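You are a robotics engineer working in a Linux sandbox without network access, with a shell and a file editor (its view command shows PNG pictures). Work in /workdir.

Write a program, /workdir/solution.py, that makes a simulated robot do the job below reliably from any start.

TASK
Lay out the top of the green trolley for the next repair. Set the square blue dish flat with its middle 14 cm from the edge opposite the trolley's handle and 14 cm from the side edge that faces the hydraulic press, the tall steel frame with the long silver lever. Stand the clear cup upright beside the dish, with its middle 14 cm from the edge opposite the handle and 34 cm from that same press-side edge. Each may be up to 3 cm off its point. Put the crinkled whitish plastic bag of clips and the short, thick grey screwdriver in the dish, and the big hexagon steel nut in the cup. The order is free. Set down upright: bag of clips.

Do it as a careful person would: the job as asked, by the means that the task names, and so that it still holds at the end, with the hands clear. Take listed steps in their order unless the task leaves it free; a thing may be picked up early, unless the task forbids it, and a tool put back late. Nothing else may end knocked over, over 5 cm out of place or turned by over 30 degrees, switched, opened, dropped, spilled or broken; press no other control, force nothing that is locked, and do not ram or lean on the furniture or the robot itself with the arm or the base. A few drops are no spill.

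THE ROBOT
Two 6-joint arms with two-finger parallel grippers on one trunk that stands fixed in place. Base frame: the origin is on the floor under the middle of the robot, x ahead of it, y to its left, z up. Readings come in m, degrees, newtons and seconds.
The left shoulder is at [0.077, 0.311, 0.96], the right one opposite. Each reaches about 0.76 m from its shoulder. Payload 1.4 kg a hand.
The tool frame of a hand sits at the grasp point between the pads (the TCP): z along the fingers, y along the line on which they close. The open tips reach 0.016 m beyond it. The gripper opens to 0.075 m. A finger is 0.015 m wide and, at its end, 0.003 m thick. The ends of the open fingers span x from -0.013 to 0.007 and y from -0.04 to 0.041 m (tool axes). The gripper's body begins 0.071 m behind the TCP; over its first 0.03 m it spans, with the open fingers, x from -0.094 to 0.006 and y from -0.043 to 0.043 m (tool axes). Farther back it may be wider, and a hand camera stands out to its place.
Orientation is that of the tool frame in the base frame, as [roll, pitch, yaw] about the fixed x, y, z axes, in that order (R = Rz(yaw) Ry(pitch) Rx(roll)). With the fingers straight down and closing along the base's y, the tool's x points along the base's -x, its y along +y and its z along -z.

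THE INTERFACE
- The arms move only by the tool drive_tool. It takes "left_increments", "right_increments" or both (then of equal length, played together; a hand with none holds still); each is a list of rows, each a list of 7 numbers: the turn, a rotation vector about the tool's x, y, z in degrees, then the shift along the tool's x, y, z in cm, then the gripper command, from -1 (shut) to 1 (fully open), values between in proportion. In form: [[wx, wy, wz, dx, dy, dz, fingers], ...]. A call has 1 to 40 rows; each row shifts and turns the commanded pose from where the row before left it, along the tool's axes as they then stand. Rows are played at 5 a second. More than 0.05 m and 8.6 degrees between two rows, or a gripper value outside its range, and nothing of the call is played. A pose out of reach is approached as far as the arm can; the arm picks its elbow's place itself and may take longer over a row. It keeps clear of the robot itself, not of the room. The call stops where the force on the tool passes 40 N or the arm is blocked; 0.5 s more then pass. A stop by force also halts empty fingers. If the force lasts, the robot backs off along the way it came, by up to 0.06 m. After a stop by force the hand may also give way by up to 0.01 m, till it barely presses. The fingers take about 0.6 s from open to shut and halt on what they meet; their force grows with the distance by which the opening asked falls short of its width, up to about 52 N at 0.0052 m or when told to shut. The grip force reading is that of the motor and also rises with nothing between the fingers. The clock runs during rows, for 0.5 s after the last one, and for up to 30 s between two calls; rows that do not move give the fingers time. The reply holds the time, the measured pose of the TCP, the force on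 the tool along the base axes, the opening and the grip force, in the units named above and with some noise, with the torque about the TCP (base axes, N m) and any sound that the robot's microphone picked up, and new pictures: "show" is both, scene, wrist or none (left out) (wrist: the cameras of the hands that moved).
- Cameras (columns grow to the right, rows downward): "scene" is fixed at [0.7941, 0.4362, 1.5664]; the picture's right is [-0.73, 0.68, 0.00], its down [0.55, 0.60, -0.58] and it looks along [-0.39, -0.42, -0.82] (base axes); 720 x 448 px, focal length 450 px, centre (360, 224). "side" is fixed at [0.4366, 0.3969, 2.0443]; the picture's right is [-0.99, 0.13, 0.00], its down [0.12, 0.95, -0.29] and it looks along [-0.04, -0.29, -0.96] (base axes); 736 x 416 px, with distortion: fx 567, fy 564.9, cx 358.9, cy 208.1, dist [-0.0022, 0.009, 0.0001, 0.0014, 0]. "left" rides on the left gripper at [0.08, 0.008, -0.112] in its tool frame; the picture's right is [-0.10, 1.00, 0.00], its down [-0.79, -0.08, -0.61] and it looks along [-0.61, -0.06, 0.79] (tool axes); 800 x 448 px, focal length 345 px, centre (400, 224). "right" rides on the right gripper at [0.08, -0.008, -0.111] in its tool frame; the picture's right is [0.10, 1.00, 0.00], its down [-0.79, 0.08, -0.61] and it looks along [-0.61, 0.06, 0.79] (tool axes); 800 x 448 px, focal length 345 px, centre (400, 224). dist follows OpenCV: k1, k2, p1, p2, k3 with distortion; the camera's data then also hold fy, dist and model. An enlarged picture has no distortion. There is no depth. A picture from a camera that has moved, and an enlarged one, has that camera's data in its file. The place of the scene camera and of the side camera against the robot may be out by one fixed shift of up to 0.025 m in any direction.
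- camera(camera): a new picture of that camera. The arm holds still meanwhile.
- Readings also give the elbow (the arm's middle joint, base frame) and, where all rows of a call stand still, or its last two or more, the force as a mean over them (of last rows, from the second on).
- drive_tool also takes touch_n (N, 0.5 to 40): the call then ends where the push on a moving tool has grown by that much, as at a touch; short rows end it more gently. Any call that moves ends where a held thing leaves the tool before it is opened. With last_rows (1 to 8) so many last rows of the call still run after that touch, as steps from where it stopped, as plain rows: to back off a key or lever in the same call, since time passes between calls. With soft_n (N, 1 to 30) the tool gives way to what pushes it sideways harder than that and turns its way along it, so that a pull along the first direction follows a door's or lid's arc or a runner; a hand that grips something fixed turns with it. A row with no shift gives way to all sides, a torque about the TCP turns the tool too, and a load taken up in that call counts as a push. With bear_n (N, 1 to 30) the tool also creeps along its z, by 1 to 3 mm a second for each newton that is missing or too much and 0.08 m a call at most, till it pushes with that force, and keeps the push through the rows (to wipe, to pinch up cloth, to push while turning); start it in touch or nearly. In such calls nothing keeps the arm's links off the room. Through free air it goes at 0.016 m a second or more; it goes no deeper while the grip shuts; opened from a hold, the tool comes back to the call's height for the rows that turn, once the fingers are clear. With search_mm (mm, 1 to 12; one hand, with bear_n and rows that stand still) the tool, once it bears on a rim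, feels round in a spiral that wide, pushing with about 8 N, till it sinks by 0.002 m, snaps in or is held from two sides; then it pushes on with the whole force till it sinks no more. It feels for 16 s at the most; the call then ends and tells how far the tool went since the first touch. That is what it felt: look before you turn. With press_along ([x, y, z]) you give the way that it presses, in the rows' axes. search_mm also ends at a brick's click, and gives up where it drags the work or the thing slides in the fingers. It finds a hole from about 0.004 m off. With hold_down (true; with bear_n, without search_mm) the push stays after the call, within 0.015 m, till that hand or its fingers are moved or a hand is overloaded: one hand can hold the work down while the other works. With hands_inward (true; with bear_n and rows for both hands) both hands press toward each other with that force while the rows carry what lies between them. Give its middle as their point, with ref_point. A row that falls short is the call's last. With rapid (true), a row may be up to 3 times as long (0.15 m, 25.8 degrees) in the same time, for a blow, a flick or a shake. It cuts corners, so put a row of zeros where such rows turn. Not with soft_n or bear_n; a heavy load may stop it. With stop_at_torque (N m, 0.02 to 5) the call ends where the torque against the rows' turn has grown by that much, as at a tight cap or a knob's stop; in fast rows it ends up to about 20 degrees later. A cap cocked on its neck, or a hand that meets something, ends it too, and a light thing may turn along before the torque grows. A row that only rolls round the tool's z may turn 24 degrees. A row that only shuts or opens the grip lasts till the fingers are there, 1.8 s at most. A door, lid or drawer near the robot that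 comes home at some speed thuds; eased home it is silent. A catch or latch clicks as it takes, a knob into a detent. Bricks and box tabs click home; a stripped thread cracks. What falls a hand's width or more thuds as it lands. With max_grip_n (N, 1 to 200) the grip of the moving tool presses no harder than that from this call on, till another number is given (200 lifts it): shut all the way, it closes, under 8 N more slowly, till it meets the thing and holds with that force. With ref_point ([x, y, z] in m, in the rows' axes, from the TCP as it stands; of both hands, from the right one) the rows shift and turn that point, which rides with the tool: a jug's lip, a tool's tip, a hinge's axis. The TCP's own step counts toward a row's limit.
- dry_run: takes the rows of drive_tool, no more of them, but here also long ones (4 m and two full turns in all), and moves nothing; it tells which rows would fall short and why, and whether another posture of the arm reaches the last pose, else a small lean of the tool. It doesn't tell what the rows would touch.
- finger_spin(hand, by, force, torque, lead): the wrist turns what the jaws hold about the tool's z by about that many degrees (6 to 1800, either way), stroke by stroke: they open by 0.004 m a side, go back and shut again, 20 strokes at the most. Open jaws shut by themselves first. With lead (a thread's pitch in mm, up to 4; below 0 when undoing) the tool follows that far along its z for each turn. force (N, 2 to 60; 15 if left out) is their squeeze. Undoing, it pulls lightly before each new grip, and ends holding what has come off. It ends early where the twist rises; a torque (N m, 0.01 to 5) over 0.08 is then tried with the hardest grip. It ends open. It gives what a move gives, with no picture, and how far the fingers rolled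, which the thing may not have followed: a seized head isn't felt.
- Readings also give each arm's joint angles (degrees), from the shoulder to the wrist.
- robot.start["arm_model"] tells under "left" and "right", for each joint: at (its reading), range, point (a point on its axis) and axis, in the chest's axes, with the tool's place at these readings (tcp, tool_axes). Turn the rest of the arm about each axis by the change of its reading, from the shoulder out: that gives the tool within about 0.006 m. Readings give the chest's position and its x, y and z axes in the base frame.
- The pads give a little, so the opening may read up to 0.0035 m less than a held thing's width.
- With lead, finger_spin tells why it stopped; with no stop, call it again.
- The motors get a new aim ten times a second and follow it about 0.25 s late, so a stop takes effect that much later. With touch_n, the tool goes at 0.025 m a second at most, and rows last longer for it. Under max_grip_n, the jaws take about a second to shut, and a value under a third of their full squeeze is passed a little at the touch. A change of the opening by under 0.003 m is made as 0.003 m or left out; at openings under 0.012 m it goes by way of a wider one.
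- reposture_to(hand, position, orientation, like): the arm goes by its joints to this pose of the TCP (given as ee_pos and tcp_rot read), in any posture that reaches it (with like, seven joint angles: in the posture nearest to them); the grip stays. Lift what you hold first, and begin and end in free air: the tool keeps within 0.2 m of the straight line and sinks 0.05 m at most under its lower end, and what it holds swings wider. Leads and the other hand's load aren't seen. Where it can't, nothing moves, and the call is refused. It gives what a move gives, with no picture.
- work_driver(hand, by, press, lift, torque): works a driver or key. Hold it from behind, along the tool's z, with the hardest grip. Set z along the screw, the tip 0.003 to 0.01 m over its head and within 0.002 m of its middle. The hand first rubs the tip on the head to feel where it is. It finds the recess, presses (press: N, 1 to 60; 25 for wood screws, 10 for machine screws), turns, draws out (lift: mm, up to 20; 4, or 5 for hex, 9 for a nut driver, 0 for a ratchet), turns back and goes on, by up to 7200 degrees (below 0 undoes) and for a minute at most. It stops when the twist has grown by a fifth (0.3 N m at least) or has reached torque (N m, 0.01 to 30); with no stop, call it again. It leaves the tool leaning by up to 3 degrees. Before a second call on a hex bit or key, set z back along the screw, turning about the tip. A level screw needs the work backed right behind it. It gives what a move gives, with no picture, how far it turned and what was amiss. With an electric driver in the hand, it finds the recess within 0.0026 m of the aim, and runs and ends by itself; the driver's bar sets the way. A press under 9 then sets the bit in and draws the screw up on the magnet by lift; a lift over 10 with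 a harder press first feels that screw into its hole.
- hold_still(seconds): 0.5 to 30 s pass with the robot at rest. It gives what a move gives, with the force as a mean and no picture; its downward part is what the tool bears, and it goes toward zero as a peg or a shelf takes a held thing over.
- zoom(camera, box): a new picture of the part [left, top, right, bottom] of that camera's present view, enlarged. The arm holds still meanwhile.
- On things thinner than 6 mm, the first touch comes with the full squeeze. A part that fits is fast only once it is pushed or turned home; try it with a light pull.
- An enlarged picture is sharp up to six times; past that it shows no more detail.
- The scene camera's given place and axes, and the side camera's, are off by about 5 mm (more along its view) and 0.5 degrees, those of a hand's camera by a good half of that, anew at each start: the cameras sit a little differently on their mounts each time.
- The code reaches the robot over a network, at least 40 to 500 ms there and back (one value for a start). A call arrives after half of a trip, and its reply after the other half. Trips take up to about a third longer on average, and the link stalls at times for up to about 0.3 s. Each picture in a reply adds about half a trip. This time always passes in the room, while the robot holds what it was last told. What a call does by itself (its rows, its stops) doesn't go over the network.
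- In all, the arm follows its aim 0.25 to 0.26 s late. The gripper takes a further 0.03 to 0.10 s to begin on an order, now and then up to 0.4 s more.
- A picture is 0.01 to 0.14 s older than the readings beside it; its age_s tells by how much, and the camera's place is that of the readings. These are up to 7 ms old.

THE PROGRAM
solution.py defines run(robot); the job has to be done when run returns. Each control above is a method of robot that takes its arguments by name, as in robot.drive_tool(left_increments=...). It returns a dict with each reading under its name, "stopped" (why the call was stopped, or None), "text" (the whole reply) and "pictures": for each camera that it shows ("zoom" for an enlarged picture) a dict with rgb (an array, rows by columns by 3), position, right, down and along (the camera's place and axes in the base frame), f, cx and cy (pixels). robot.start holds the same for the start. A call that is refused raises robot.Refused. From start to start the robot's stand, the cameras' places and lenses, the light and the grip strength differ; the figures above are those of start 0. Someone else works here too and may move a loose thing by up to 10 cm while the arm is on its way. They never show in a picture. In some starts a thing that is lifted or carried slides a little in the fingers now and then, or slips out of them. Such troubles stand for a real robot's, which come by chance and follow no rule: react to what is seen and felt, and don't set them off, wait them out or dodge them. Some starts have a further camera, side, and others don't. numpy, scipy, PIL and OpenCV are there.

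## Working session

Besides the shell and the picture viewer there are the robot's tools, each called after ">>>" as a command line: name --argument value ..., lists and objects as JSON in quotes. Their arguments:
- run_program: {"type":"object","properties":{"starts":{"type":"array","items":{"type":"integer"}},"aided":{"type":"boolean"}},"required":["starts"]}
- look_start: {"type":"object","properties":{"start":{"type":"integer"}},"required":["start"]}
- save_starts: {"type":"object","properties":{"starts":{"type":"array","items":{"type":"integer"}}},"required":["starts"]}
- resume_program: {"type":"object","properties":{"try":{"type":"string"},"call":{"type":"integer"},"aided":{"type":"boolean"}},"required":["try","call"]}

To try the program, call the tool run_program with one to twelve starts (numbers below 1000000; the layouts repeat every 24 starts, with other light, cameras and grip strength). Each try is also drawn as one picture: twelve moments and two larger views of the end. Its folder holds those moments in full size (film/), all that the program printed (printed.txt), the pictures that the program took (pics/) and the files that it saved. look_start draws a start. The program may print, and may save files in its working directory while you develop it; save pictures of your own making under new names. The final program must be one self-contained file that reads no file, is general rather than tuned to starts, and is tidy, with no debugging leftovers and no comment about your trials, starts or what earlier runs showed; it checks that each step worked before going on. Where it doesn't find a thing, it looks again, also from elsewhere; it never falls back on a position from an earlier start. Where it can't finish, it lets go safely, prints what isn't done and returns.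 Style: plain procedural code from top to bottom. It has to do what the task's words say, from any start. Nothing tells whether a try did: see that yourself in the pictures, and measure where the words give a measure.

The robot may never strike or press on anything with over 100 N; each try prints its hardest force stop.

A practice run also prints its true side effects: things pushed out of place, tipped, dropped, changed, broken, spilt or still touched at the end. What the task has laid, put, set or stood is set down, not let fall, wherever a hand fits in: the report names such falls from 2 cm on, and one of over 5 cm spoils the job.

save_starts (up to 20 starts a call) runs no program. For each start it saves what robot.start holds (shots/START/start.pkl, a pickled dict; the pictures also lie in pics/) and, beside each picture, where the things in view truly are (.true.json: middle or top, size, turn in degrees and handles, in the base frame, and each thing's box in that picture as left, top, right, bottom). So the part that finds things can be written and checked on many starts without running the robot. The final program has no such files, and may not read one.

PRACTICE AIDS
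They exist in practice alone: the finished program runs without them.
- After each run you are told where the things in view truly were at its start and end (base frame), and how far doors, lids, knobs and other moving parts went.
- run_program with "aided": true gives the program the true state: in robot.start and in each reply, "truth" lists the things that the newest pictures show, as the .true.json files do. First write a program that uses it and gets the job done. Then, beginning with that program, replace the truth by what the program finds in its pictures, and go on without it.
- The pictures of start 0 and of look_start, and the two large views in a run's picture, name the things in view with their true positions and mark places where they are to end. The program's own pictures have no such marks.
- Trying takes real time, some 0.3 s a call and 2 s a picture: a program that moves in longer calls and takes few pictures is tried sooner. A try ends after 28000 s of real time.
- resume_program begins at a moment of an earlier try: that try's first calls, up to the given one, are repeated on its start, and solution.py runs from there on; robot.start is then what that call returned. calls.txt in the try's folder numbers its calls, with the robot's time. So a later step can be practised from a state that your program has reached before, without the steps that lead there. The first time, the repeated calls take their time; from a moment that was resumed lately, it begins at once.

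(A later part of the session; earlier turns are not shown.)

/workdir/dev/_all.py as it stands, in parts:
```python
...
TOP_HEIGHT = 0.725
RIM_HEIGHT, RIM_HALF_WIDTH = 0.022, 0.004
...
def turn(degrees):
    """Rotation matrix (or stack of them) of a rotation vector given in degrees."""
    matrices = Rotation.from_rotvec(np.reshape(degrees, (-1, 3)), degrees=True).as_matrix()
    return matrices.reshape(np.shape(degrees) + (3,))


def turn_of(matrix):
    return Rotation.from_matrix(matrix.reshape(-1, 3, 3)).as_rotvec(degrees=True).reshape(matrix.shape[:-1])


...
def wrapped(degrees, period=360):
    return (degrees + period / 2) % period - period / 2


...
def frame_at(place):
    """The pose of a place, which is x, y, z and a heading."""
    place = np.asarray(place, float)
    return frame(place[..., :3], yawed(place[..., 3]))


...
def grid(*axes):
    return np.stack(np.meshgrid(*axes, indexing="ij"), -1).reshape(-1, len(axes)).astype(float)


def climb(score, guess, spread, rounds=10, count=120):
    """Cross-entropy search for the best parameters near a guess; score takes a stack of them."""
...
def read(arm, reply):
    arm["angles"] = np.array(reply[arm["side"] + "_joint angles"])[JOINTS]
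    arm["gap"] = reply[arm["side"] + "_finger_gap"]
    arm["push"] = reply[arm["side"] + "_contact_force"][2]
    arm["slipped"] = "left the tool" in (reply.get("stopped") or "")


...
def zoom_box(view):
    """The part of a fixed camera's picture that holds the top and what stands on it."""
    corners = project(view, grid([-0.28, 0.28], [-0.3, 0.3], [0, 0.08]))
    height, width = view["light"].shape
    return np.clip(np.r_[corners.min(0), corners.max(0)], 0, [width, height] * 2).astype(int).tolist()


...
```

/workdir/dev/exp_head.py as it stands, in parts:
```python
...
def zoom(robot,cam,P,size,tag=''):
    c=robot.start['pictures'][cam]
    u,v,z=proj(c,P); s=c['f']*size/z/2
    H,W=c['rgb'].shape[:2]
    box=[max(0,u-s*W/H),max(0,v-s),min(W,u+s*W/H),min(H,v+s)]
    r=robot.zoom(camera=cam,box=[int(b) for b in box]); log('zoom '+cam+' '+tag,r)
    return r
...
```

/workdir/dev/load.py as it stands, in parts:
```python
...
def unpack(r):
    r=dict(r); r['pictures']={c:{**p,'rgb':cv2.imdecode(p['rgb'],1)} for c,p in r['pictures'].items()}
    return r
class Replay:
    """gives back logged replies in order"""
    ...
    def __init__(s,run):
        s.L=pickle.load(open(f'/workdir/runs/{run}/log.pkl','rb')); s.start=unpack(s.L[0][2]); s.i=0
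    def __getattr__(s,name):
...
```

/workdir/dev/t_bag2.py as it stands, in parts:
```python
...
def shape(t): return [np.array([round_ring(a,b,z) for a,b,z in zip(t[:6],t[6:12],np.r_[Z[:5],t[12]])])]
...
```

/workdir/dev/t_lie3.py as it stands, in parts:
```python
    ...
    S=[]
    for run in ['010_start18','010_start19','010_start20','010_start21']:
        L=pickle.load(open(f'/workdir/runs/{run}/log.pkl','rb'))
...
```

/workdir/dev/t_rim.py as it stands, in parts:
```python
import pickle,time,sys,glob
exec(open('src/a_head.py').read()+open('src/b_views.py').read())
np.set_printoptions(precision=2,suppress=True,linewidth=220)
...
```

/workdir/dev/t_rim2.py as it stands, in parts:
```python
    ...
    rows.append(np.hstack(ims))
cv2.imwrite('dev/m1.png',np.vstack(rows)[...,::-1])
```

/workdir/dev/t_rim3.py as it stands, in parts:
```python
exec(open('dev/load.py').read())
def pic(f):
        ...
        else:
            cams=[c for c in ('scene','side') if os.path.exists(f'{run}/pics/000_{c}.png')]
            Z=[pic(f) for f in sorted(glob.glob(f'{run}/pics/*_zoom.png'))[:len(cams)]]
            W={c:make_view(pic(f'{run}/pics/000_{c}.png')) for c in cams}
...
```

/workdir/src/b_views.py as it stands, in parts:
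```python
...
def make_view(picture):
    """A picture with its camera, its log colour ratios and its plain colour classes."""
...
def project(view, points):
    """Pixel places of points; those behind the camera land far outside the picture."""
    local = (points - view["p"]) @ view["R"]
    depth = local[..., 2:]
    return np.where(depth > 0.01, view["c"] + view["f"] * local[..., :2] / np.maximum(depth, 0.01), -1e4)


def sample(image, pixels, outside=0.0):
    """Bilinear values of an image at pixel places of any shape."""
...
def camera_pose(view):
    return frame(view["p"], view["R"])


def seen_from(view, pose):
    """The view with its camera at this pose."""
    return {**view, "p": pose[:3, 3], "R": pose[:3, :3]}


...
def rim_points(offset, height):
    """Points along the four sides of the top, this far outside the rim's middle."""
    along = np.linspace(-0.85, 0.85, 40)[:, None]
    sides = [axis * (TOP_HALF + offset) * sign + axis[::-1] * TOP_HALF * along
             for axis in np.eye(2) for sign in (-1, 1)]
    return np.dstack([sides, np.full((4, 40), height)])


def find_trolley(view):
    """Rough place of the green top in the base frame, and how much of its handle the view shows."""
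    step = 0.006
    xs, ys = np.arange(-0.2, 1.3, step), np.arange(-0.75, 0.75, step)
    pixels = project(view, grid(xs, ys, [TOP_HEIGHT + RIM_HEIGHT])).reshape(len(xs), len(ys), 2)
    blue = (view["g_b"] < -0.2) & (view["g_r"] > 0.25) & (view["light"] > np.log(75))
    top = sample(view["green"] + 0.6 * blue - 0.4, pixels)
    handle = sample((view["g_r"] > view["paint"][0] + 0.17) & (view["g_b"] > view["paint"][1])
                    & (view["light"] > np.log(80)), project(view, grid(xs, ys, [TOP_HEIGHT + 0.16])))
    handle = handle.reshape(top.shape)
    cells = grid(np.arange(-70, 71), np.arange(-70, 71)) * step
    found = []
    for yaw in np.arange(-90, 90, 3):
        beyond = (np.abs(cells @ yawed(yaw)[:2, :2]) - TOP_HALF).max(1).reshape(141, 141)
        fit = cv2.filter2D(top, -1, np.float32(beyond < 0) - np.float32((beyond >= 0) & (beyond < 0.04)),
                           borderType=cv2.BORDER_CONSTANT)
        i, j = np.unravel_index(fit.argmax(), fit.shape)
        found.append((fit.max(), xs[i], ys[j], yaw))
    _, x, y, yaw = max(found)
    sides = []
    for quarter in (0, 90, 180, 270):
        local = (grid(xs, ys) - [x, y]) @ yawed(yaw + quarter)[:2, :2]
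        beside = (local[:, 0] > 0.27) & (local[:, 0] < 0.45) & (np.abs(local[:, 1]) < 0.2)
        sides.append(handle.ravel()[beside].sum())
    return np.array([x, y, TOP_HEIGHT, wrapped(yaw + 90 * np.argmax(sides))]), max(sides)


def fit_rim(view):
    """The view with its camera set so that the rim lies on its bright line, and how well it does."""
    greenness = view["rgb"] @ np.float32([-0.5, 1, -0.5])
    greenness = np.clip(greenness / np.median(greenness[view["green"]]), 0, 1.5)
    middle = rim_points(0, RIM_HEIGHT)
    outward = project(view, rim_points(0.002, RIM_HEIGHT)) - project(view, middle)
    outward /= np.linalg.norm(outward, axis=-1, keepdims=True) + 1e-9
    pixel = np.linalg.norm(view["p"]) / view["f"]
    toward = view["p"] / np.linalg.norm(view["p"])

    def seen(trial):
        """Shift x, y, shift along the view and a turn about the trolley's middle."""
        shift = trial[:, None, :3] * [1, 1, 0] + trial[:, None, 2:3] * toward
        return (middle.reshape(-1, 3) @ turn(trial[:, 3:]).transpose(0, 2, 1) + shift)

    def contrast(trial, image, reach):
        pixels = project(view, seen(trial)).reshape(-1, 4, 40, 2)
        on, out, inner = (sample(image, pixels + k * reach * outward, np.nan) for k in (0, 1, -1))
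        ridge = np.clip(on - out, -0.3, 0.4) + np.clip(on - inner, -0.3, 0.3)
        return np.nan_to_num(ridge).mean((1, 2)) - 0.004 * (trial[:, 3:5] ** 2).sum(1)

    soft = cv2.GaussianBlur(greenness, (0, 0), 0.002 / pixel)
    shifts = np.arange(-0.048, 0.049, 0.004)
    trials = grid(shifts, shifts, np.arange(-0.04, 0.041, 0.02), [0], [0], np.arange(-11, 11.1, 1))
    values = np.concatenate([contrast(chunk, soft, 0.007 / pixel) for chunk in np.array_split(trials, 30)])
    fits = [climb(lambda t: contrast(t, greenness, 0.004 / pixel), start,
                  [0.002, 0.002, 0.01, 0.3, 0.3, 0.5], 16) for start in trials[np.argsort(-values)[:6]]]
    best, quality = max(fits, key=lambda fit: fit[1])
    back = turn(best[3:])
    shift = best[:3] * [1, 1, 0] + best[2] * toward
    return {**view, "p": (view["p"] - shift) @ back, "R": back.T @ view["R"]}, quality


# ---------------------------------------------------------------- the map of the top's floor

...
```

```bash
cd /workdir && cat > dev/t_rim4.py <<'EOF'
exec(open('dev/load.py').read())
rb=Replay('010_start19'); Z=[rb.zoom()['pictures']['zoom'] for _ in range(2)]
ims=[]
for tr in ([0.496,0.03,0.725,0],[0.49,0.012,0.725,0],[0.506,0.008,0.73,0]):
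    base=np.linalg.inv(frame_at(tr)); z=Z[0]
    v=make_view(z); v2,q=fit_rim(seen_from(v,base@camera_pose(v)))
    T=camera_pose(v)@np.linalg.inv(camera_pose(v2)); print(tr,q,T[:3,3],turn_of(T[:3,:3]))
    im=np.zeros((448,800,3),np.uint8); r=z['rgb'].copy()
    for u in project(v2,rim_points(0,RIM_HEIGHT)).reshape(-1,2): cv2.circle(r,tuple(np.int32(u.round())),1,(255,0,255),-1)
    cv2.putText(r,'q=%.3f'%q,(4,16),0,0.55,(255,255,0),2)
    im[:r.shape[0],:r.shape[1]]=r; ims.append(im)
cv2.imwrite('dev/m1.png',np.vstack([ims[0],ims[2]])[...,::-1])
print([t for t in rb.start['truth'] if 'trolley' in t['name']])
EOF
python3 dev/t_rim4.py
```

```text
[0.496, 0.03, 0.725, 0] 0.38079277299215103 [0.551 0.    0.758] [ 0.341 -0.17   0.071]
[0.49, 0.012, 0.725, 0] 0.3796359560833516 [0.551 0.    0.758] [ 0.285 -0.146  0.081]
[0.506, 0.008, 0.73, 0] 0.38379792928335205 [0.513 0.006 0.733] [ 0.261 -0.201  0.035]
[{'name': 'tool trolley top tray', 'top': [0.515, -0.015, 0.725], 'size': [0.44, 0.48], 'yaw': 0.0}]
```

View /workdir/dev/m1.png

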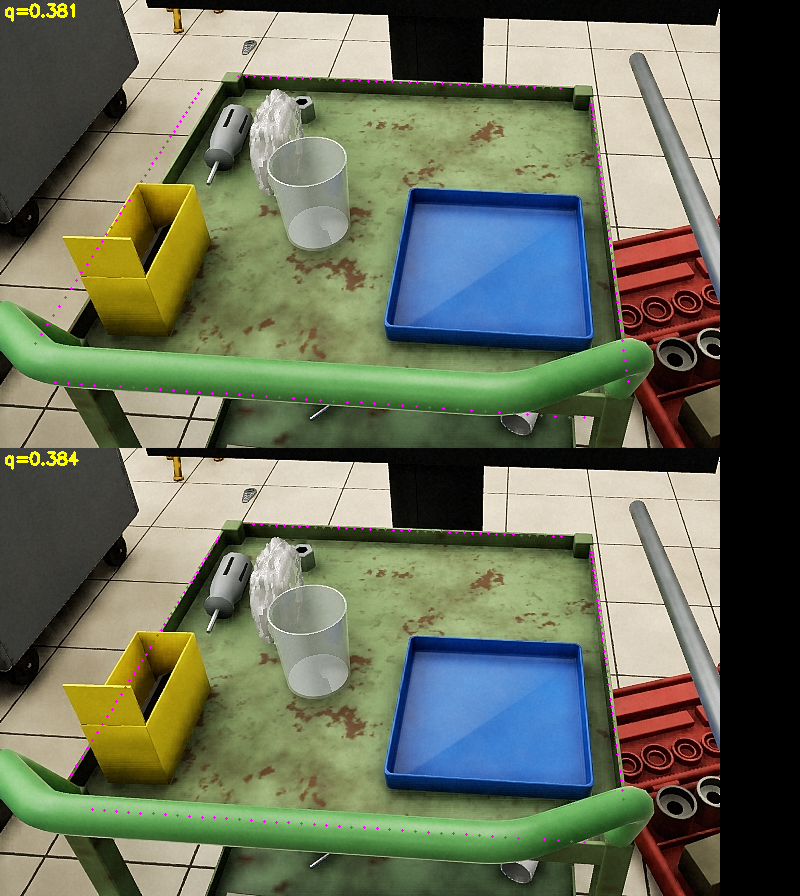

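```bash
cd /workdir && python3 - <<'EOF'
p='src/b_views.py'; s=open(p).read()
old='''    handle = sample((view["g_r"] > view["paint"][0] + 0.17) & (view["g_b"] > view["paint"][1])
                    & (view["light"] > np.log(80)), project(view, grid(xs, ys, [TOP_HEIGHT + 0.16])))
    handle = handle.reshape(top.shape)
'''
new='''    handle = sample(handle_pixels(view), project(view, grid(xs, ys, [TOP_HEIGHT + 0.16]))).reshape(top.shape)
'''
assert old in s; s=s.replace(old,new)
old='''def find_trolley(view):'''
new='''def handle_pixels(view):
    """Where the view shows the purer green of the handle."""
    return (view["g_r"] > view["paint"][0] + 0.17) & (view["g_b"] > view["paint"][1]) & (view["light"] > np.log(80))


def find_trolley(view):'''
s=s.replace(old,new)
old='''    middle = rim_points(0, RIM_HEIGHT)
    outward ='''
new='''    in_front = cv2.morphologyEx(np.uint8(handle_pixels(view) | (view["g_b"] > 1)), cv2.MORPH_OPEN, np.ones((5, 5)))
    greenness[cv2.dilate(in_front, np.ones((7, 7))) > 0] = np.nan
    middle = rim_points(0, RIM_HEIGHT)
    outward ='''
assert old in s; s=s.replace(old,new)
open(p,'w').write(s)
EOF
cat > dev/t_rim5.py <<'EOF'
exec(open('dev/load.py').read())
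import inspect
def pic(f):
    j=json.load(open(f[:-4]+'.json')); return {**j,'rgb':cv2.imread(f)[...,::-1].copy()}
src=open('src/b_views.py').read(); src=src[src.index('def fit_rim'):src.index('# ---------------------------------------------------------------- the map')]
src=src.replace("    back = turn(best[3:])","    far=np.abs(trials[:,:3]-best[:3]).max(1)>0.016; global RIVAL; RIVAL=max([climb(lambda t: np.where(np.abs(t[:,:3]-best[:3]).max(1)>0.012,contrast(t, greenness, 0.004 / pixel),-1), s,[0.002, 0.002, 0.01, 0.3, 0.3, 0.5], 16) for s in trials[far][np.argsort(-values[far])[:6]]],key=lambda f:f[1]); RIVAL=(RIVAL[1],RIVAL[0]-best)\n    back = turn(best[3:])")
exec(src)
runs=sorted(glob.glob('runs/009_*')+glob.glob('runs/01[0145]_*')+glob.glob('runs/02[0-2]_*'))
k=int(sys.argv[1])
for run in runs[k::2]:
    name=run.split('/')[1]
    try:
        if os.path.exists(run+'/log.pkl'):
            rb=Replay(name); cams=[c for c in rb.start['pictures'] if c not in('left','right')]
            Z=[rb.zoom()['pictures']['zoom'] for _ in cams]; W={c:make_view(rb.start['pictures'][c]) for c in cams}
        else:
            cams=[c for c in ('scene','side') if os.path.exists(f'{run}/pics/000_{c}.png')]
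            Z=[pic(f) for f in sorted(glob.glob(f'{run}/pics/*_zoom.png'))[:len(cams)]]
            W={c:make_view(pic(f'{run}/pics/000_{c}.png')) for c in cams}
    except Exception as e:
        print(name,'skip',repr(e)[:60]); continue
    out=[]
    for c,z in zip(cams,Z):
        tr,h=find_trolley(W[c]); tr[3]=wrapped(tr[3],90); base=np.linalg.inv(frame_at(tr))
        v=make_view(z); v2,q=fit_rim(seen_from(v,base@camera_pose(v)))
        T=camera_pose(v)@np.linalg.inv(camera_pose(v2))
        out.append('| q %.2f rival %.2f %s at %s yaw %.1f'%(q,RIVAL[0],(RIVAL[1][:3]*1000).round().astype(int),(T[:3,3]*1000).round().astype(int),turn_of(T[:3,:3])[2]))
    print(name,*out,flush=True)
EOF
(OMP_NUM_THREADS=1 python3 dev/t_rim5.py 0 > /tmp/r0.txt 2>&1 &  OMP_NUM_THREADS=1 python3 dev/t_rim5.py 1 > /tmp/r1.txt 2>&1; wait); sort /tmp/r0.txt /tmp/r1.txt
```

```text
009_start10 | q 0.50 rival 0.33 [ 0 30  2] at [566  -2 732] yaw -0.6 | q 0.48 rival 0.30 [ 0 19 -2] at [565  -1 729] yaw -0.0
009_start12 | q 0.49 rival 0.32 [ 0 31  0] at [562 -21 723] yaw 0.3 | q 0.49 rival 0.34 [-8 -7 30] at [552 -22 735] yaw -0.0
009_start13 | q 0.43 rival 0.28 [ -9  10 -39] at [517 -35 724] yaw 0.5 | q 0.51 rival 0.28 [ -9  10 -51] at [516 -29 729] yaw 0.4
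009_start15 | q 0.41 rival 0.30 [13 -8 26] at [532   2 722] yaw -0.2 | q 0.44 rival 0.27 [ 10  11 -41] at [526 -10 727] yaw -0.0
009_start16 | q 0.38 rival 0.32 [ -9   9 -33] at [496 -13 732] yaw 0.2 | q 0.47 rival 0.28 [-1 19 -2] at [494 -18 732] yaw 0.1
009_start17 | q 0.52 rival 0.33 [ 7 -5 18] at [504 -14 727] yaw 0.1 | q 0.53 rival 0.33 [ 11  11 -42] at [504  -9 728] yaw 0.4
009_start5 | q 0.49 rival 0.32 [-13  11 -41] at [504 -24 727] yaw 0.1 | q 0.42 rival 0.26 [  9  10 -38] at [498 -23 731] yaw 0.2
009_start7 | q 0.44 rival 0.27 [ 0 30  1] at [563 -27 727] yaw 0.2 | q 0.49 rival 0.32 [ 0 34 -1] at [551 -39 726] yaw -0.0
010_start18 | q 0.48 rival 0.29 [-14  13 -52] at [506 -22 735] yaw 0.7 | q 0.44 rival 0.26 [-10  10 -56] at [490  -2 730] yaw 0.3
010_start19 | q 0.38 rival 0.31 [-15  17 -56] at [511   6 733] yaw 0.2 | q 0.44 rival 0.27 [  9   9 -38] at [506   8 730] yaw 0.0
010_start20 | q 0.49 rival 0.29 [-12  12 -49] at [512  -2 732] yaw 0.2 | q 0.41 rival 0.25 [ 10  10 -53] at [516   4 730] yaw -0.1
010_start21 | q 0.47 rival 0.31 [  7  -9 -30] at [518 -35 732] yaw 0.1 | q 0.43 rival 0.25 [-10 -12 -54] at [518 -27 737] yaw -0.0
011_start23 | q 0.42 rival 0.28 [-10  11 -41] at [520 -38 727] yaw 0.4 | q 0.43 rival 0.29 [ 0 18 -2] at [513 -28 729] yaw 0.2
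011_start24 | q 0.42 rival 0.29 [  9  -8 -34] at [507  26 731] yaw -0.4 | q 0.41 rival 0.26 [ -2   1 -12] at [513  19 723] yaw -0.0
011_start25 | q 0.38 rival 0.29 [ -9  11 -37] at [551 -14 715] yaw 0.1 | q 0.48 rival 0.30 [ 11  10 -43] at [548 -16 733] yaw 0.2
011_start26 | q 0.36 rival 0.28 [-12  13 -36] at [517 -32 734] yaw -0.1 | q 0.56 rival 0.33 [-11  11 -41] at [511 -31 722] yaw -0.3
014_start100 | q 0.45 rival 0.31 [-14  11 -41] at [569  -5 727] yaw -0.0 | q 0.45 rival 0.28 [ 0 47  0] at [578   3 721] yaw -0.0
014_start101 | q 0.46 rival 0.32 [ -7  10 -22] at [528 -19 740] yaw -0.0 | q 0.38 rival 0.22 [-11 -12 -41] at [524 -24 723] yaw -0.3
014_start102 | q 0.48 rival 0.30 [-11  11 -40] at [525  45 726] yaw 0.2 | q 0.56 rival 0.32 [ -8   9 -37] at [527  42 727] yaw 0.1
014_start103 | q 0.47 rival 0.33 [ -9  10 -28] at [560 -29 726] yaw -0.1 | q 0.37 rival 0.22 [  0 -21   0] at [560 -39 726] yaw -0.2
014_start104 | q 0.47 rival 0.32 [-12  11 -40] at [502 -23 735] yaw 0.2 | q 0.53 rival 0.34 [ 0 18 -1] at [502 -21 731] yaw -0.2
014_start105 | q 0.39 rival 0.29 [-12  14 -35] at [532  26 728] yaw 0.3 | q 0.42 rival 0.24 [-12  13 -50] at [525  25 733] yaw 0.3
015_start106 | q 0.39 rival 0.29 [  0 -28   0] at [585 -25 726] yaw 0.5 | q 0.46 rival 0.28 [ 10  10 -40] at [584 -21 729] yaw -0.1
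015_start107 | q 0.37 rival 0.31 [-10  11 -37] at [510 -27 731] yaw 0.3 | q 0.50 rival 0.30 [ 1 26  0] at [514 -30 733] yaw 0.6
015_start108 | q 0.53 rival 0.32 [ 0 36  1] at [579 -11 721] yaw 0.1 | q 0.43 rival 0.24 [-11  11 -58] at [569 -15 732] yaw -0.2
015_start109 | q 0.39 rival 0.33 [-11  10 -46] at [513 -33 745] yaw -0.2 | q 0.54 rival 0.37 [ 0 18 -2] at [507 -34 726] yaw -0.2
015_start110 | q 0.54 rival 0.31 [ -7   6 -29] at [557   7 720] yaw -0.5 | q 0.47 rival 0.28 [-10  10 -50] at [552  -6 735] yaw 0.1
015_start111 | q 0.40 rival 0.27 [-13  13 -49] at [518 -26 727] yaw -0.2 | q 0.39 rival 0.26 [ 11  11 -44] at [517 -30 730] yaw 0.3
020_start30 | q 0.40 rival 0.30 [-13  12 -40] at [517  18 725] yaw 0.1 | q 0.50 rival 0.34 [ 0 17 -1] at [514  28 731] yaw 0.1
020_start31 | q 0.38 rival 0.31 [-12  10 -36] at [541  -5 732] yaw 0.3 | q 0.49 rival 0.30 [-10 -12 -43] at [546  -4 726] yaw 0.2
020_start32 | q 0.46 rival 0.32 [-10  10 -37] at [532  -5 730] yaw -0.4 | q 0.51 rival 0.33 [ -8   9 -36] at [533  -2 720] yaw -0.4
020_start33 | q 0.47 rival 0.32 [-12  12 -42] at [509  39 735] yaw 0.5 | q 0.51 rival 0.29 [ 12  11 -46] at [499  42 730] yaw -0.1
021_start34 | q 0.51 rival 0.39 [ -5  -1 -18] at [579  -9 723] yaw -0.4 | q 0.57 rival 0.34 [-11  11 -42] at [579 -12 727] yaw 0.1
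021_start35 | q 0.41 rival 0.30 [-15  12 -44] at [519  -8 729] yaw 0.1 | q 0.50 rival 0.31 [-10  11 -42] at [522 -11 726] yaw -0.2
022_start200 | q 0.48 rival 0.31 [-13  12 -39] at [521 -10 721] yaw -0.5 | q 0.40 rival 0.25 [-11  12 -47] at [535 -23 737] yaw 0.0
022_start201 | q 0.34 rival 0.28 [-13  13 -42] at [527  36 733] yaw 0.1 | q 0.36 rival 0.23 [ -2   3 -12] at [531  45 721] yaw 0.0
022_start202 | q 0.44 rival 0.30 [  8 -10 -32] at [563 -27 740] yaw -0.5 | q 0.48 rival 0.28 [ 10  11 -42] at [565 -28 734] yaw 0.3
022_start203 | q 0.40 rival 0.29 [-11  14 -34] at [501  12 737] yaw -0.7 | q 0.32 rival 0.23 [ 0 27 -1] at [508  -3 727] yaw 0.2
022_start204 | q 0.40 rival 0.23 [ 11  13 -41] at [557   0 721] yaw 0.3 | q 0.44 rival 0.26 [ 11  11 -44] at [548   2 731] yaw -0.0
022_start205 | q 0.39 rival 0.30 [-13  13 -39] at [519 -35 737] yaw 0.3 | q 0.42 rival 0.26 [ 10  10 -42] at [515 -32 732] yaw 0.2
022_start206 | q 0.41 rival 0.30 [  3 -28   0] at [550 -28 723] yaw 0.1 | q 0.49 rival 0.28 [-10  10 -49] at [547 -22 733] yaw -0.0
022_start207 | q 0.27 rival 0.25 [ 1 29 -4] at [518  -2 724] yaw -0.3 | q 0.40 rival 0.25 [-11  11 -44] at [522 -29 727] yaw 0.2
022_start208 | q 0.52 rival 0.31 [  8 -10 -32] at [503 -16 728] yaw 0.2 | q 0.46 rival 0.28 [ 12  13 -47] at [501  -7 732] yaw 0.2
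022_start209 | q 0.43 rival 0.27 [-15  14 -54] at [504  -9 734] yaw 0.1 | q 0.39 rival 0.26 [ -1   2 -12] at [515 -10 724] yaw 0.2
022_start210 | q 0.47 rival 0.31 [-14  12 -38] at [499 -28 733] yaw -0.1 | q 0.37 rival 0.23 [-10  11 -42] at [508 -30 728] yaw -0.0
022_start211 | q 0.43 rival 0.32 [-3 21  1] at [496 -16 738] yaw 0.2 | q 0.52 rival 0.31 [-11  11 -42] at [496  -9 731] yaw -0.2
```

```bash
cd /workdir && python3 - <<'EOF'
p='src/b_views.py'; s=open(p).read()
old='''    shifts = np.arange(-0.048, 0.049, 0.004)
    trials = grid(shifts, shifts, np.arange(-0.04, 0.041, 0.02), [0], [0], np.arange(-11, 11.1, 1))
    values = np.concatenate([contrast(chunk, soft, 0.007 / pixel) for chunk in np.array_split(trials, 30)])
'''
new='''    shifts = np.arange(-shift_doubt, shift_doubt + 0.001, 0.004)
    trials = grid(shifts, shifts, np.arange(-0.04, 0.041, 0.02), [0], [0], np.arange(-turn_doubt, turn_doubt + 1))
    values = np.concatenate([contrast(chunk, soft, 0.007 / pixel) for chunk in np.array_split(trials, 100)])
'''
assert old in s; s=s.replace(old,new)
s=s.replace('def fit_rim(view):','def fit_rim(view, shift_doubt, turn_doubt):')
open(p,'w').write(s)
EOF
cat > dev/t_rim6.py <<'EOF'
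exec(open('dev/load.py').read())
def pic(f):
    j=json.load(open(f[:-4]+'.json')); return {**j,'rgb':cv2.imread(f)[...,::-1].copy()}
dirs=sorted(glob.glob('shots/*'),key=lambda d:int(d.split('/')[1]))+sorted(glob.glob('runs/01[45]_*'))+sorted(glob.glob('runs/022_*'))
for d in dirs[int(sys.argv[1])::2]:
    out=[]; t0=time.time()
    for c in ('scene','side'):
        v=make_view(pic(f'{d}/pics/000_{c}.png')); tr,h=find_trolley(v); tr[3]=wrapped(tr[3],90); base=np.linalg.inv(frame_at(tr))
        v2,q=fit_rim(seen_from(v,base@camera_pose(v)),0.1,12)
        T=camera_pose(v)@np.linalg.inv(camera_pose(v2)); out.append((q,T[:3,3]*1000,turn_of(T[:3,:3])[2]))
    print(d,*['| q %.2f at %s yaw %.1f'%(q,p.round().astype(int),y) for q,p,y in out],'apart %.0f'%np.linalg.norm(out[0][1]-out[1][1]),'%.0fs'%(time.time()-t0),flush=True)
EOF
(OMP_NUM_THREADS=1 python3 dev/t_rim6.py 0 > /tmp/r0.txt 2>&1 &  OMP_NUM_THREADS=1 python3 dev/t_rim6.py 1 > /tmp/r1.txt 2>&1; wait); sort /tmp/r0.txt /tmp/r1.txt
```

```text
runs/014_start100 | q 0.32 at [569  -5 728] yaw -0.0 | q 0.30 at [577   2 719] yaw 0.0 apart 14 10s
runs/014_start101 | q 0.43 at [528 -19 739] yaw -0.0 | q 0.21 at [523 -25 720] yaw -0.2 apart 21 9s
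runs/014_start102 | q 0.31 at [524  45 726] yaw 0.3 | q 0.36 at [527  41 726] yaw 0.0 apart 5 9s
runs/014_start103 | q 0.44 at [560 -30 726] yaw -0.1 | q 0.20 at [559 -39 724] yaw -0.1 apart 9 9s
runs/014_start104 | q 0.32 at [502 -23 736] yaw 0.2 | q 0.41 at [502 -22 730] yaw -0.2 apart 6 8s
runs/014_start105 | q 0.38 at [532  26 728] yaw 0.3 | q 0.26 at [524  24 731] yaw 0.4 apart 9 9s
runs/015_start106 | q 0.28 at [585 -25 727] yaw 0.5 | q 0.19 at [584 -20 728] yaw 0.0 apart 5 8s
runs/015_start107 | q 0.27 at [509 -27 731] yaw 0.2 | q 0.31 at [513 -30 733] yaw 0.6 apart 6 9s
runs/015_start108 | q 0.41 at [579 -11 722] yaw 0.1 | q 0.26 at [569 -16 729] yaw -0.3 apart 13 8s
runs/015_start109 | q 0.25 at [511 -33 744] yaw -0.1 | q 0.43 at [507 -35 724] yaw -0.2 apart 20 9s
runs/015_start110 | q 0.43 at [557   7 721] yaw -0.4 | q 0.23 at [551  -6 732] yaw 0.2 apart 18 8s
runs/015_start111 | q 0.29 at [517 -26 727] yaw -0.1 | q 0.35 at [518 -30 728] yaw 0.3 apart 5 8s
runs/022_start200 | q 0.38 at [520 -10 720] yaw -0.4 | q 0.25 at [534 -23 735] yaw -0.0 apart 25 9s
runs/022_start201 | q 0.31 at [526  36 732] yaw -0.0 | q 0.21 at [530  44 719] yaw 0.1 apart 16 9s
runs/022_start202 | q 0.37 at [563 -27 741] yaw -0.3 | q 0.22 at [564 -28 732] yaw 0.3 apart 9 9s
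runs/022_start203 | q 0.38 at [502  12 738] yaw -0.7 | q 0.18 at [506  -4 723] yaw 0.2 apart 22 9s
runs/022_start204 | q 0.33 at [557   0 722] yaw 0.3 | q 0.29 at [548   2 729] yaw 0.0 apart 12 9s
runs/022_start205 | q 0.37 at [519 -35 736] yaw 0.3 | q 0.22 at [515 -32 730] yaw 0.2 apart 8 8s
runs/022_start206 | q 0.31 at [550 -28 724] yaw 0.1 | q 0.30 at [546 -22 731] yaw -0.0 apart 10 9s
runs/022_start207 | q 0.34 at [518 -24 723] yaw -0.4 | q 0.23 at [522 -30 726] yaw 0.3 apart 8 10s
runs/022_start208 | q 0.42 at [503 -16 729] yaw 0.2 | q 0.42 at [501  -7 731] yaw 0.2 apart 10 8s
runs/022_start209 | q 0.33 at [504  -8 735] yaw 0.0 | q 0.26 at [514 -10 722] yaw 0.2 apart 17 10s
runs/022_start210 | q 0.38 at [498 -28 732] yaw -0.0 | q 0.23 at [507 -30 727] yaw 0.0 apart 12 8s
runs/022_start211 | q 0.29 at [496 -16 739] yaw 0.2 | q 0.26 at [495  -9 729] yaw -0.2 apart 12 8s
shots/0 | q 0.31 at [516  25 738] yaw -0.1 | q 0.22 at [506  28 725] yaw -0.1 apart 16 8s
shots/1 | q 0.35 at [568 -30 726] yaw 0.5 | q 0.32 at [565 -32 727] yaw -0.3 apart 4 9s
shots/10 | q 0.36 at [566  -2 732] yaw -0.7 | q 0.38 at [565  -2 728] yaw -0.1 apart 5 10s
shots/104 | q 0.32 at [502 -23 736] yaw 0.2 | q 0.41 at [502 -22 730] yaw -0.2 apart 6 9s
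shots/11 | q 0.30 at [486  18 704] yaw 0.5 | q 0.23 at [507 -17 722] yaw -0.1 apart 44 9s
shots/12 | q 0.35 at [562 -20 724] yaw 0.3 | q 0.35 at [552 -23 735] yaw -0.0 apart 15 10s
shots/13 | q 0.28 at [517 -35 724] yaw 0.4 | q 0.26 at [515 -28 728] yaw 0.5 apart 7 9s
shots/14 | q 0.33 at [562 -29 736] yaw 0.0 | q 0.43 at [562 -27 727] yaw 0.1 apart 9 9s
shots/15 | q 0.36 at [531   2 722] yaw -0.2 | q 0.29 at [525 -10 725] yaw -0.0 apart 14 9s
shots/16 | q 0.30 at [496 -14 731] yaw 0.2 | q 0.36 at [494 -20 731] yaw 0.1 apart 6 10s
shots/17 | q 0.42 at [503 -14 726] yaw 0.2 | q 0.27 at [503  -8 727] yaw 0.4 apart 6 9s
shots/18 | q 0.35 at [506 -22 736] yaw 0.7 | q 0.27 at [490  -2 729] yaw 0.3 apart 27 9s
shots/19 | q 0.31 at [513   6 733] yaw 0.1 | q 0.28 at [505   7 729] yaw 0.1 apart 9 9s
shots/2 | q 0.34 at [508  -5 729] yaw 0.6 | q 0.33 at [504  -3 728] yaw 0.1 apart 4 8s
shots/20 | q 0.35 at [512  -1 733] yaw 0.2 | q 0.27 at [516   4 728] yaw -0.0 apart 7 9s
shots/206 | q 0.31 at [550 -28 724] yaw 0.1 | q 0.30 at [546 -22 731] yaw -0.0 apart 10 8s
shots/21 | q 0.37 at [518 -35 732] yaw 0.1 | q 0.25 at [518 -27 734] yaw -0.0 apart 8 9s
shots/22 | q 0.18 at [528 -14 730] yaw -0.0 | q 0.27 at [520 -28 724] yaw -0.2 apart 17 9s
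shots/23 | q 0.25 at [520 -39 727] yaw 0.4 | q 0.33 at [513 -29 727] yaw 0.2 apart 12 9s
shots/24 | q 0.31 at [507  25 731] yaw -0.4 | q 0.25 at [513  18 720] yaw 0.0 apart 14 9s
shots/25 | q 0.30 at [553 -14 717] yaw -0.1 | q 0.40 at [549 -16 731] yaw 0.3 apart 15 9s
shots/26 | q 0.34 at [517 -32 734] yaw -0.1 | q 0.31 at [510 -30 720] yaw -0.2 apart 16 8s
shots/27 | q 0.30 at [499  21 727] yaw 0.2 | q 0.29 at [499  34 728] yaw -0.1 apart 14 9s
shots/28 | q 0.26 at [561 -34 726] yaw -0.2 | q 0.24 at [568 -28 733] yaw 0.3 apart 11 8s
shots/29 | q 0.41 at [525 -18 729] yaw 0.3 | q 0.36 at [532 -19 725] yaw -0.1 apart 8 10s
shots/3 | q 0.42 at [525  34 730] yaw 0.0 | q 0.44 at [524  48 732] yaw 0.3 apart 14 8s
shots/30 | q 0.38 at [517  18 725] yaw 0.0 | q 0.33 at [514  27 730] yaw 0.1 apart 10 9s
shots/31 | q 0.29 at [540  -6 732] yaw 0.3 | q 0.39 at [546  -5 724] yaw 0.2 apart 10 10s
shots/32 | q 0.33 at [532  -5 730] yaw -0.4 | q 0.43 at [533  -4 718] yaw -0.4 apart 12 10s
shots/33 | q 0.43 at [510  38 736] yaw 0.6 | q 0.33 at [499  41 730] yaw -0.1 apart 13 8s
shots/34 | q 0.39 at [580  -8 721] yaw -0.3 | q 0.27 at [579 -12 726] yaw 0.1 apart 7 9s
shots/35 | q 0.40 at [520  -9 729] yaw 0.1 | q 0.40 at [522 -12 724] yaw -0.2 apart 6 8s
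shots/36 | q 0.35 at [559   3 729] yaw 0.2 | q 0.39 at [559   2 729] yaw 0.1 apart 1 8s
shots/37 | q 0.37 at [497 -22 729] yaw 0.2 | q 0.26 at [496 -11 725] yaw 0.0 apart 12 8s
shots/38 | q 0.31 at [563 -35 732] yaw -0.1 | q 0.26 at [560 -30 726] yaw 0.3 apart 9 9s
shots/39 | q 0.46 at [524  -3 727] yaw -0.2 | q 0.25 at [515   7 724] yaw 0.1 apart 14 9s
shots/4 | q 0.35 at [568   1 731] yaw -0.1 | q 0.28 at [561  -5 726] yaw -0.2 apart 11 9s
shots/5 | q 0.38 at [504 -24 727] yaw 0.2 | q 0.33 at [498 -24 730] yaw 0.2 apart 6 9s
shots/6 | q 0.32 at [510  19 735] yaw -0.3 | q 0.23 at [510  18 728] yaw -0.3 apart 7 10s
shots/7 | q 0.31 at [563 -27 728] yaw 0.1 | q 0.25 at [551 -40 725] yaw 0.0 apart 19 9s
shots/8 | q 0.41 at [495 -22 730] yaw -0.3 | q 0.25 at [499 -26 732] yaw 0.1 apart 6 9s
shots/9 | q 0.34 at [516  15 730] yaw -0.1 | q 0.19 at [508  23 731] yaw 0.2 apart 11 9s
```

```bash
cd /workdir && cat > dev/t_rim7.py <<'EOF'
exec(open('dev/load.py').read())
def pic(f):
    j=json.load(open(f[:-4]+'.json')); return {**j,'rgb':cv2.imread(f)[...,::-1].copy()}
z=pic('shots/11/pics/000_scene.png'); v=make_view(z); ims=[]
tr,h=find_trolley(v); print(tr)
for tr,sd,td in ((tr,0.1,12),([0.507,-0.017,0.725,0],0.012,2)):
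    base=np.linalg.inv(frame_at(tr))
    v2,q=fit_rim(seen_from(v,base@camera_pose(v)),sd,td)
    T=camera_pose(v)@np.linalg.inv(camera_pose(v2)); print(tr,q,T[:3,3],turn_of(T[:3,:3]))
    b=zoom_box(v2) if not ims else b
    r=cv2.resize(z['rgb'][b[1]:b[3],b[0]:b[2]],None,fx=2.2,fy=2.2)
    for u in project(v2,rim_points(0,RIM_HEIGHT)).reshape(-1,2): cv2.circle(r,tuple(np.int32(((u-b[:2]+0.5)*2.2).round())),1,(255,0,255),-1)
    cv2.putText(r,'q=%.3f'%q,(4,16),0,0.55,(255,255,0),2); ims.append(r)
cv2.imwrite('dev/m1.png',np.hstack(ims)[...,::-1])
EOF
python3 dev/t_rim7.py; ls runs/005_start11 runs/005_start11/pics | head -20
```

```text
[ 0.502 -0.018  0.725 -3.   ]
[ 0.502 -0.018  0.725 -3.   ] 0.29978302911112353 [0.486 0.018 0.704] [-0.229 -0.134  0.534]
[0.507, -0.017, 0.725, 0] 0.4279927789035686 [ 0.504 -0.009  0.736] [ 0.389 -0.579  0.348]
runs/005_start11:
calls.txt
film
film.png
log.pkl
pics
printed.txt
solution.py

runs/005_start11/pics:
000_left.json
000_left.png
000_right.json
000_right.png
000_scene.json
000_scene.png
000_side.json
000_side.png
001_zoom.json
001_zoom.png
```

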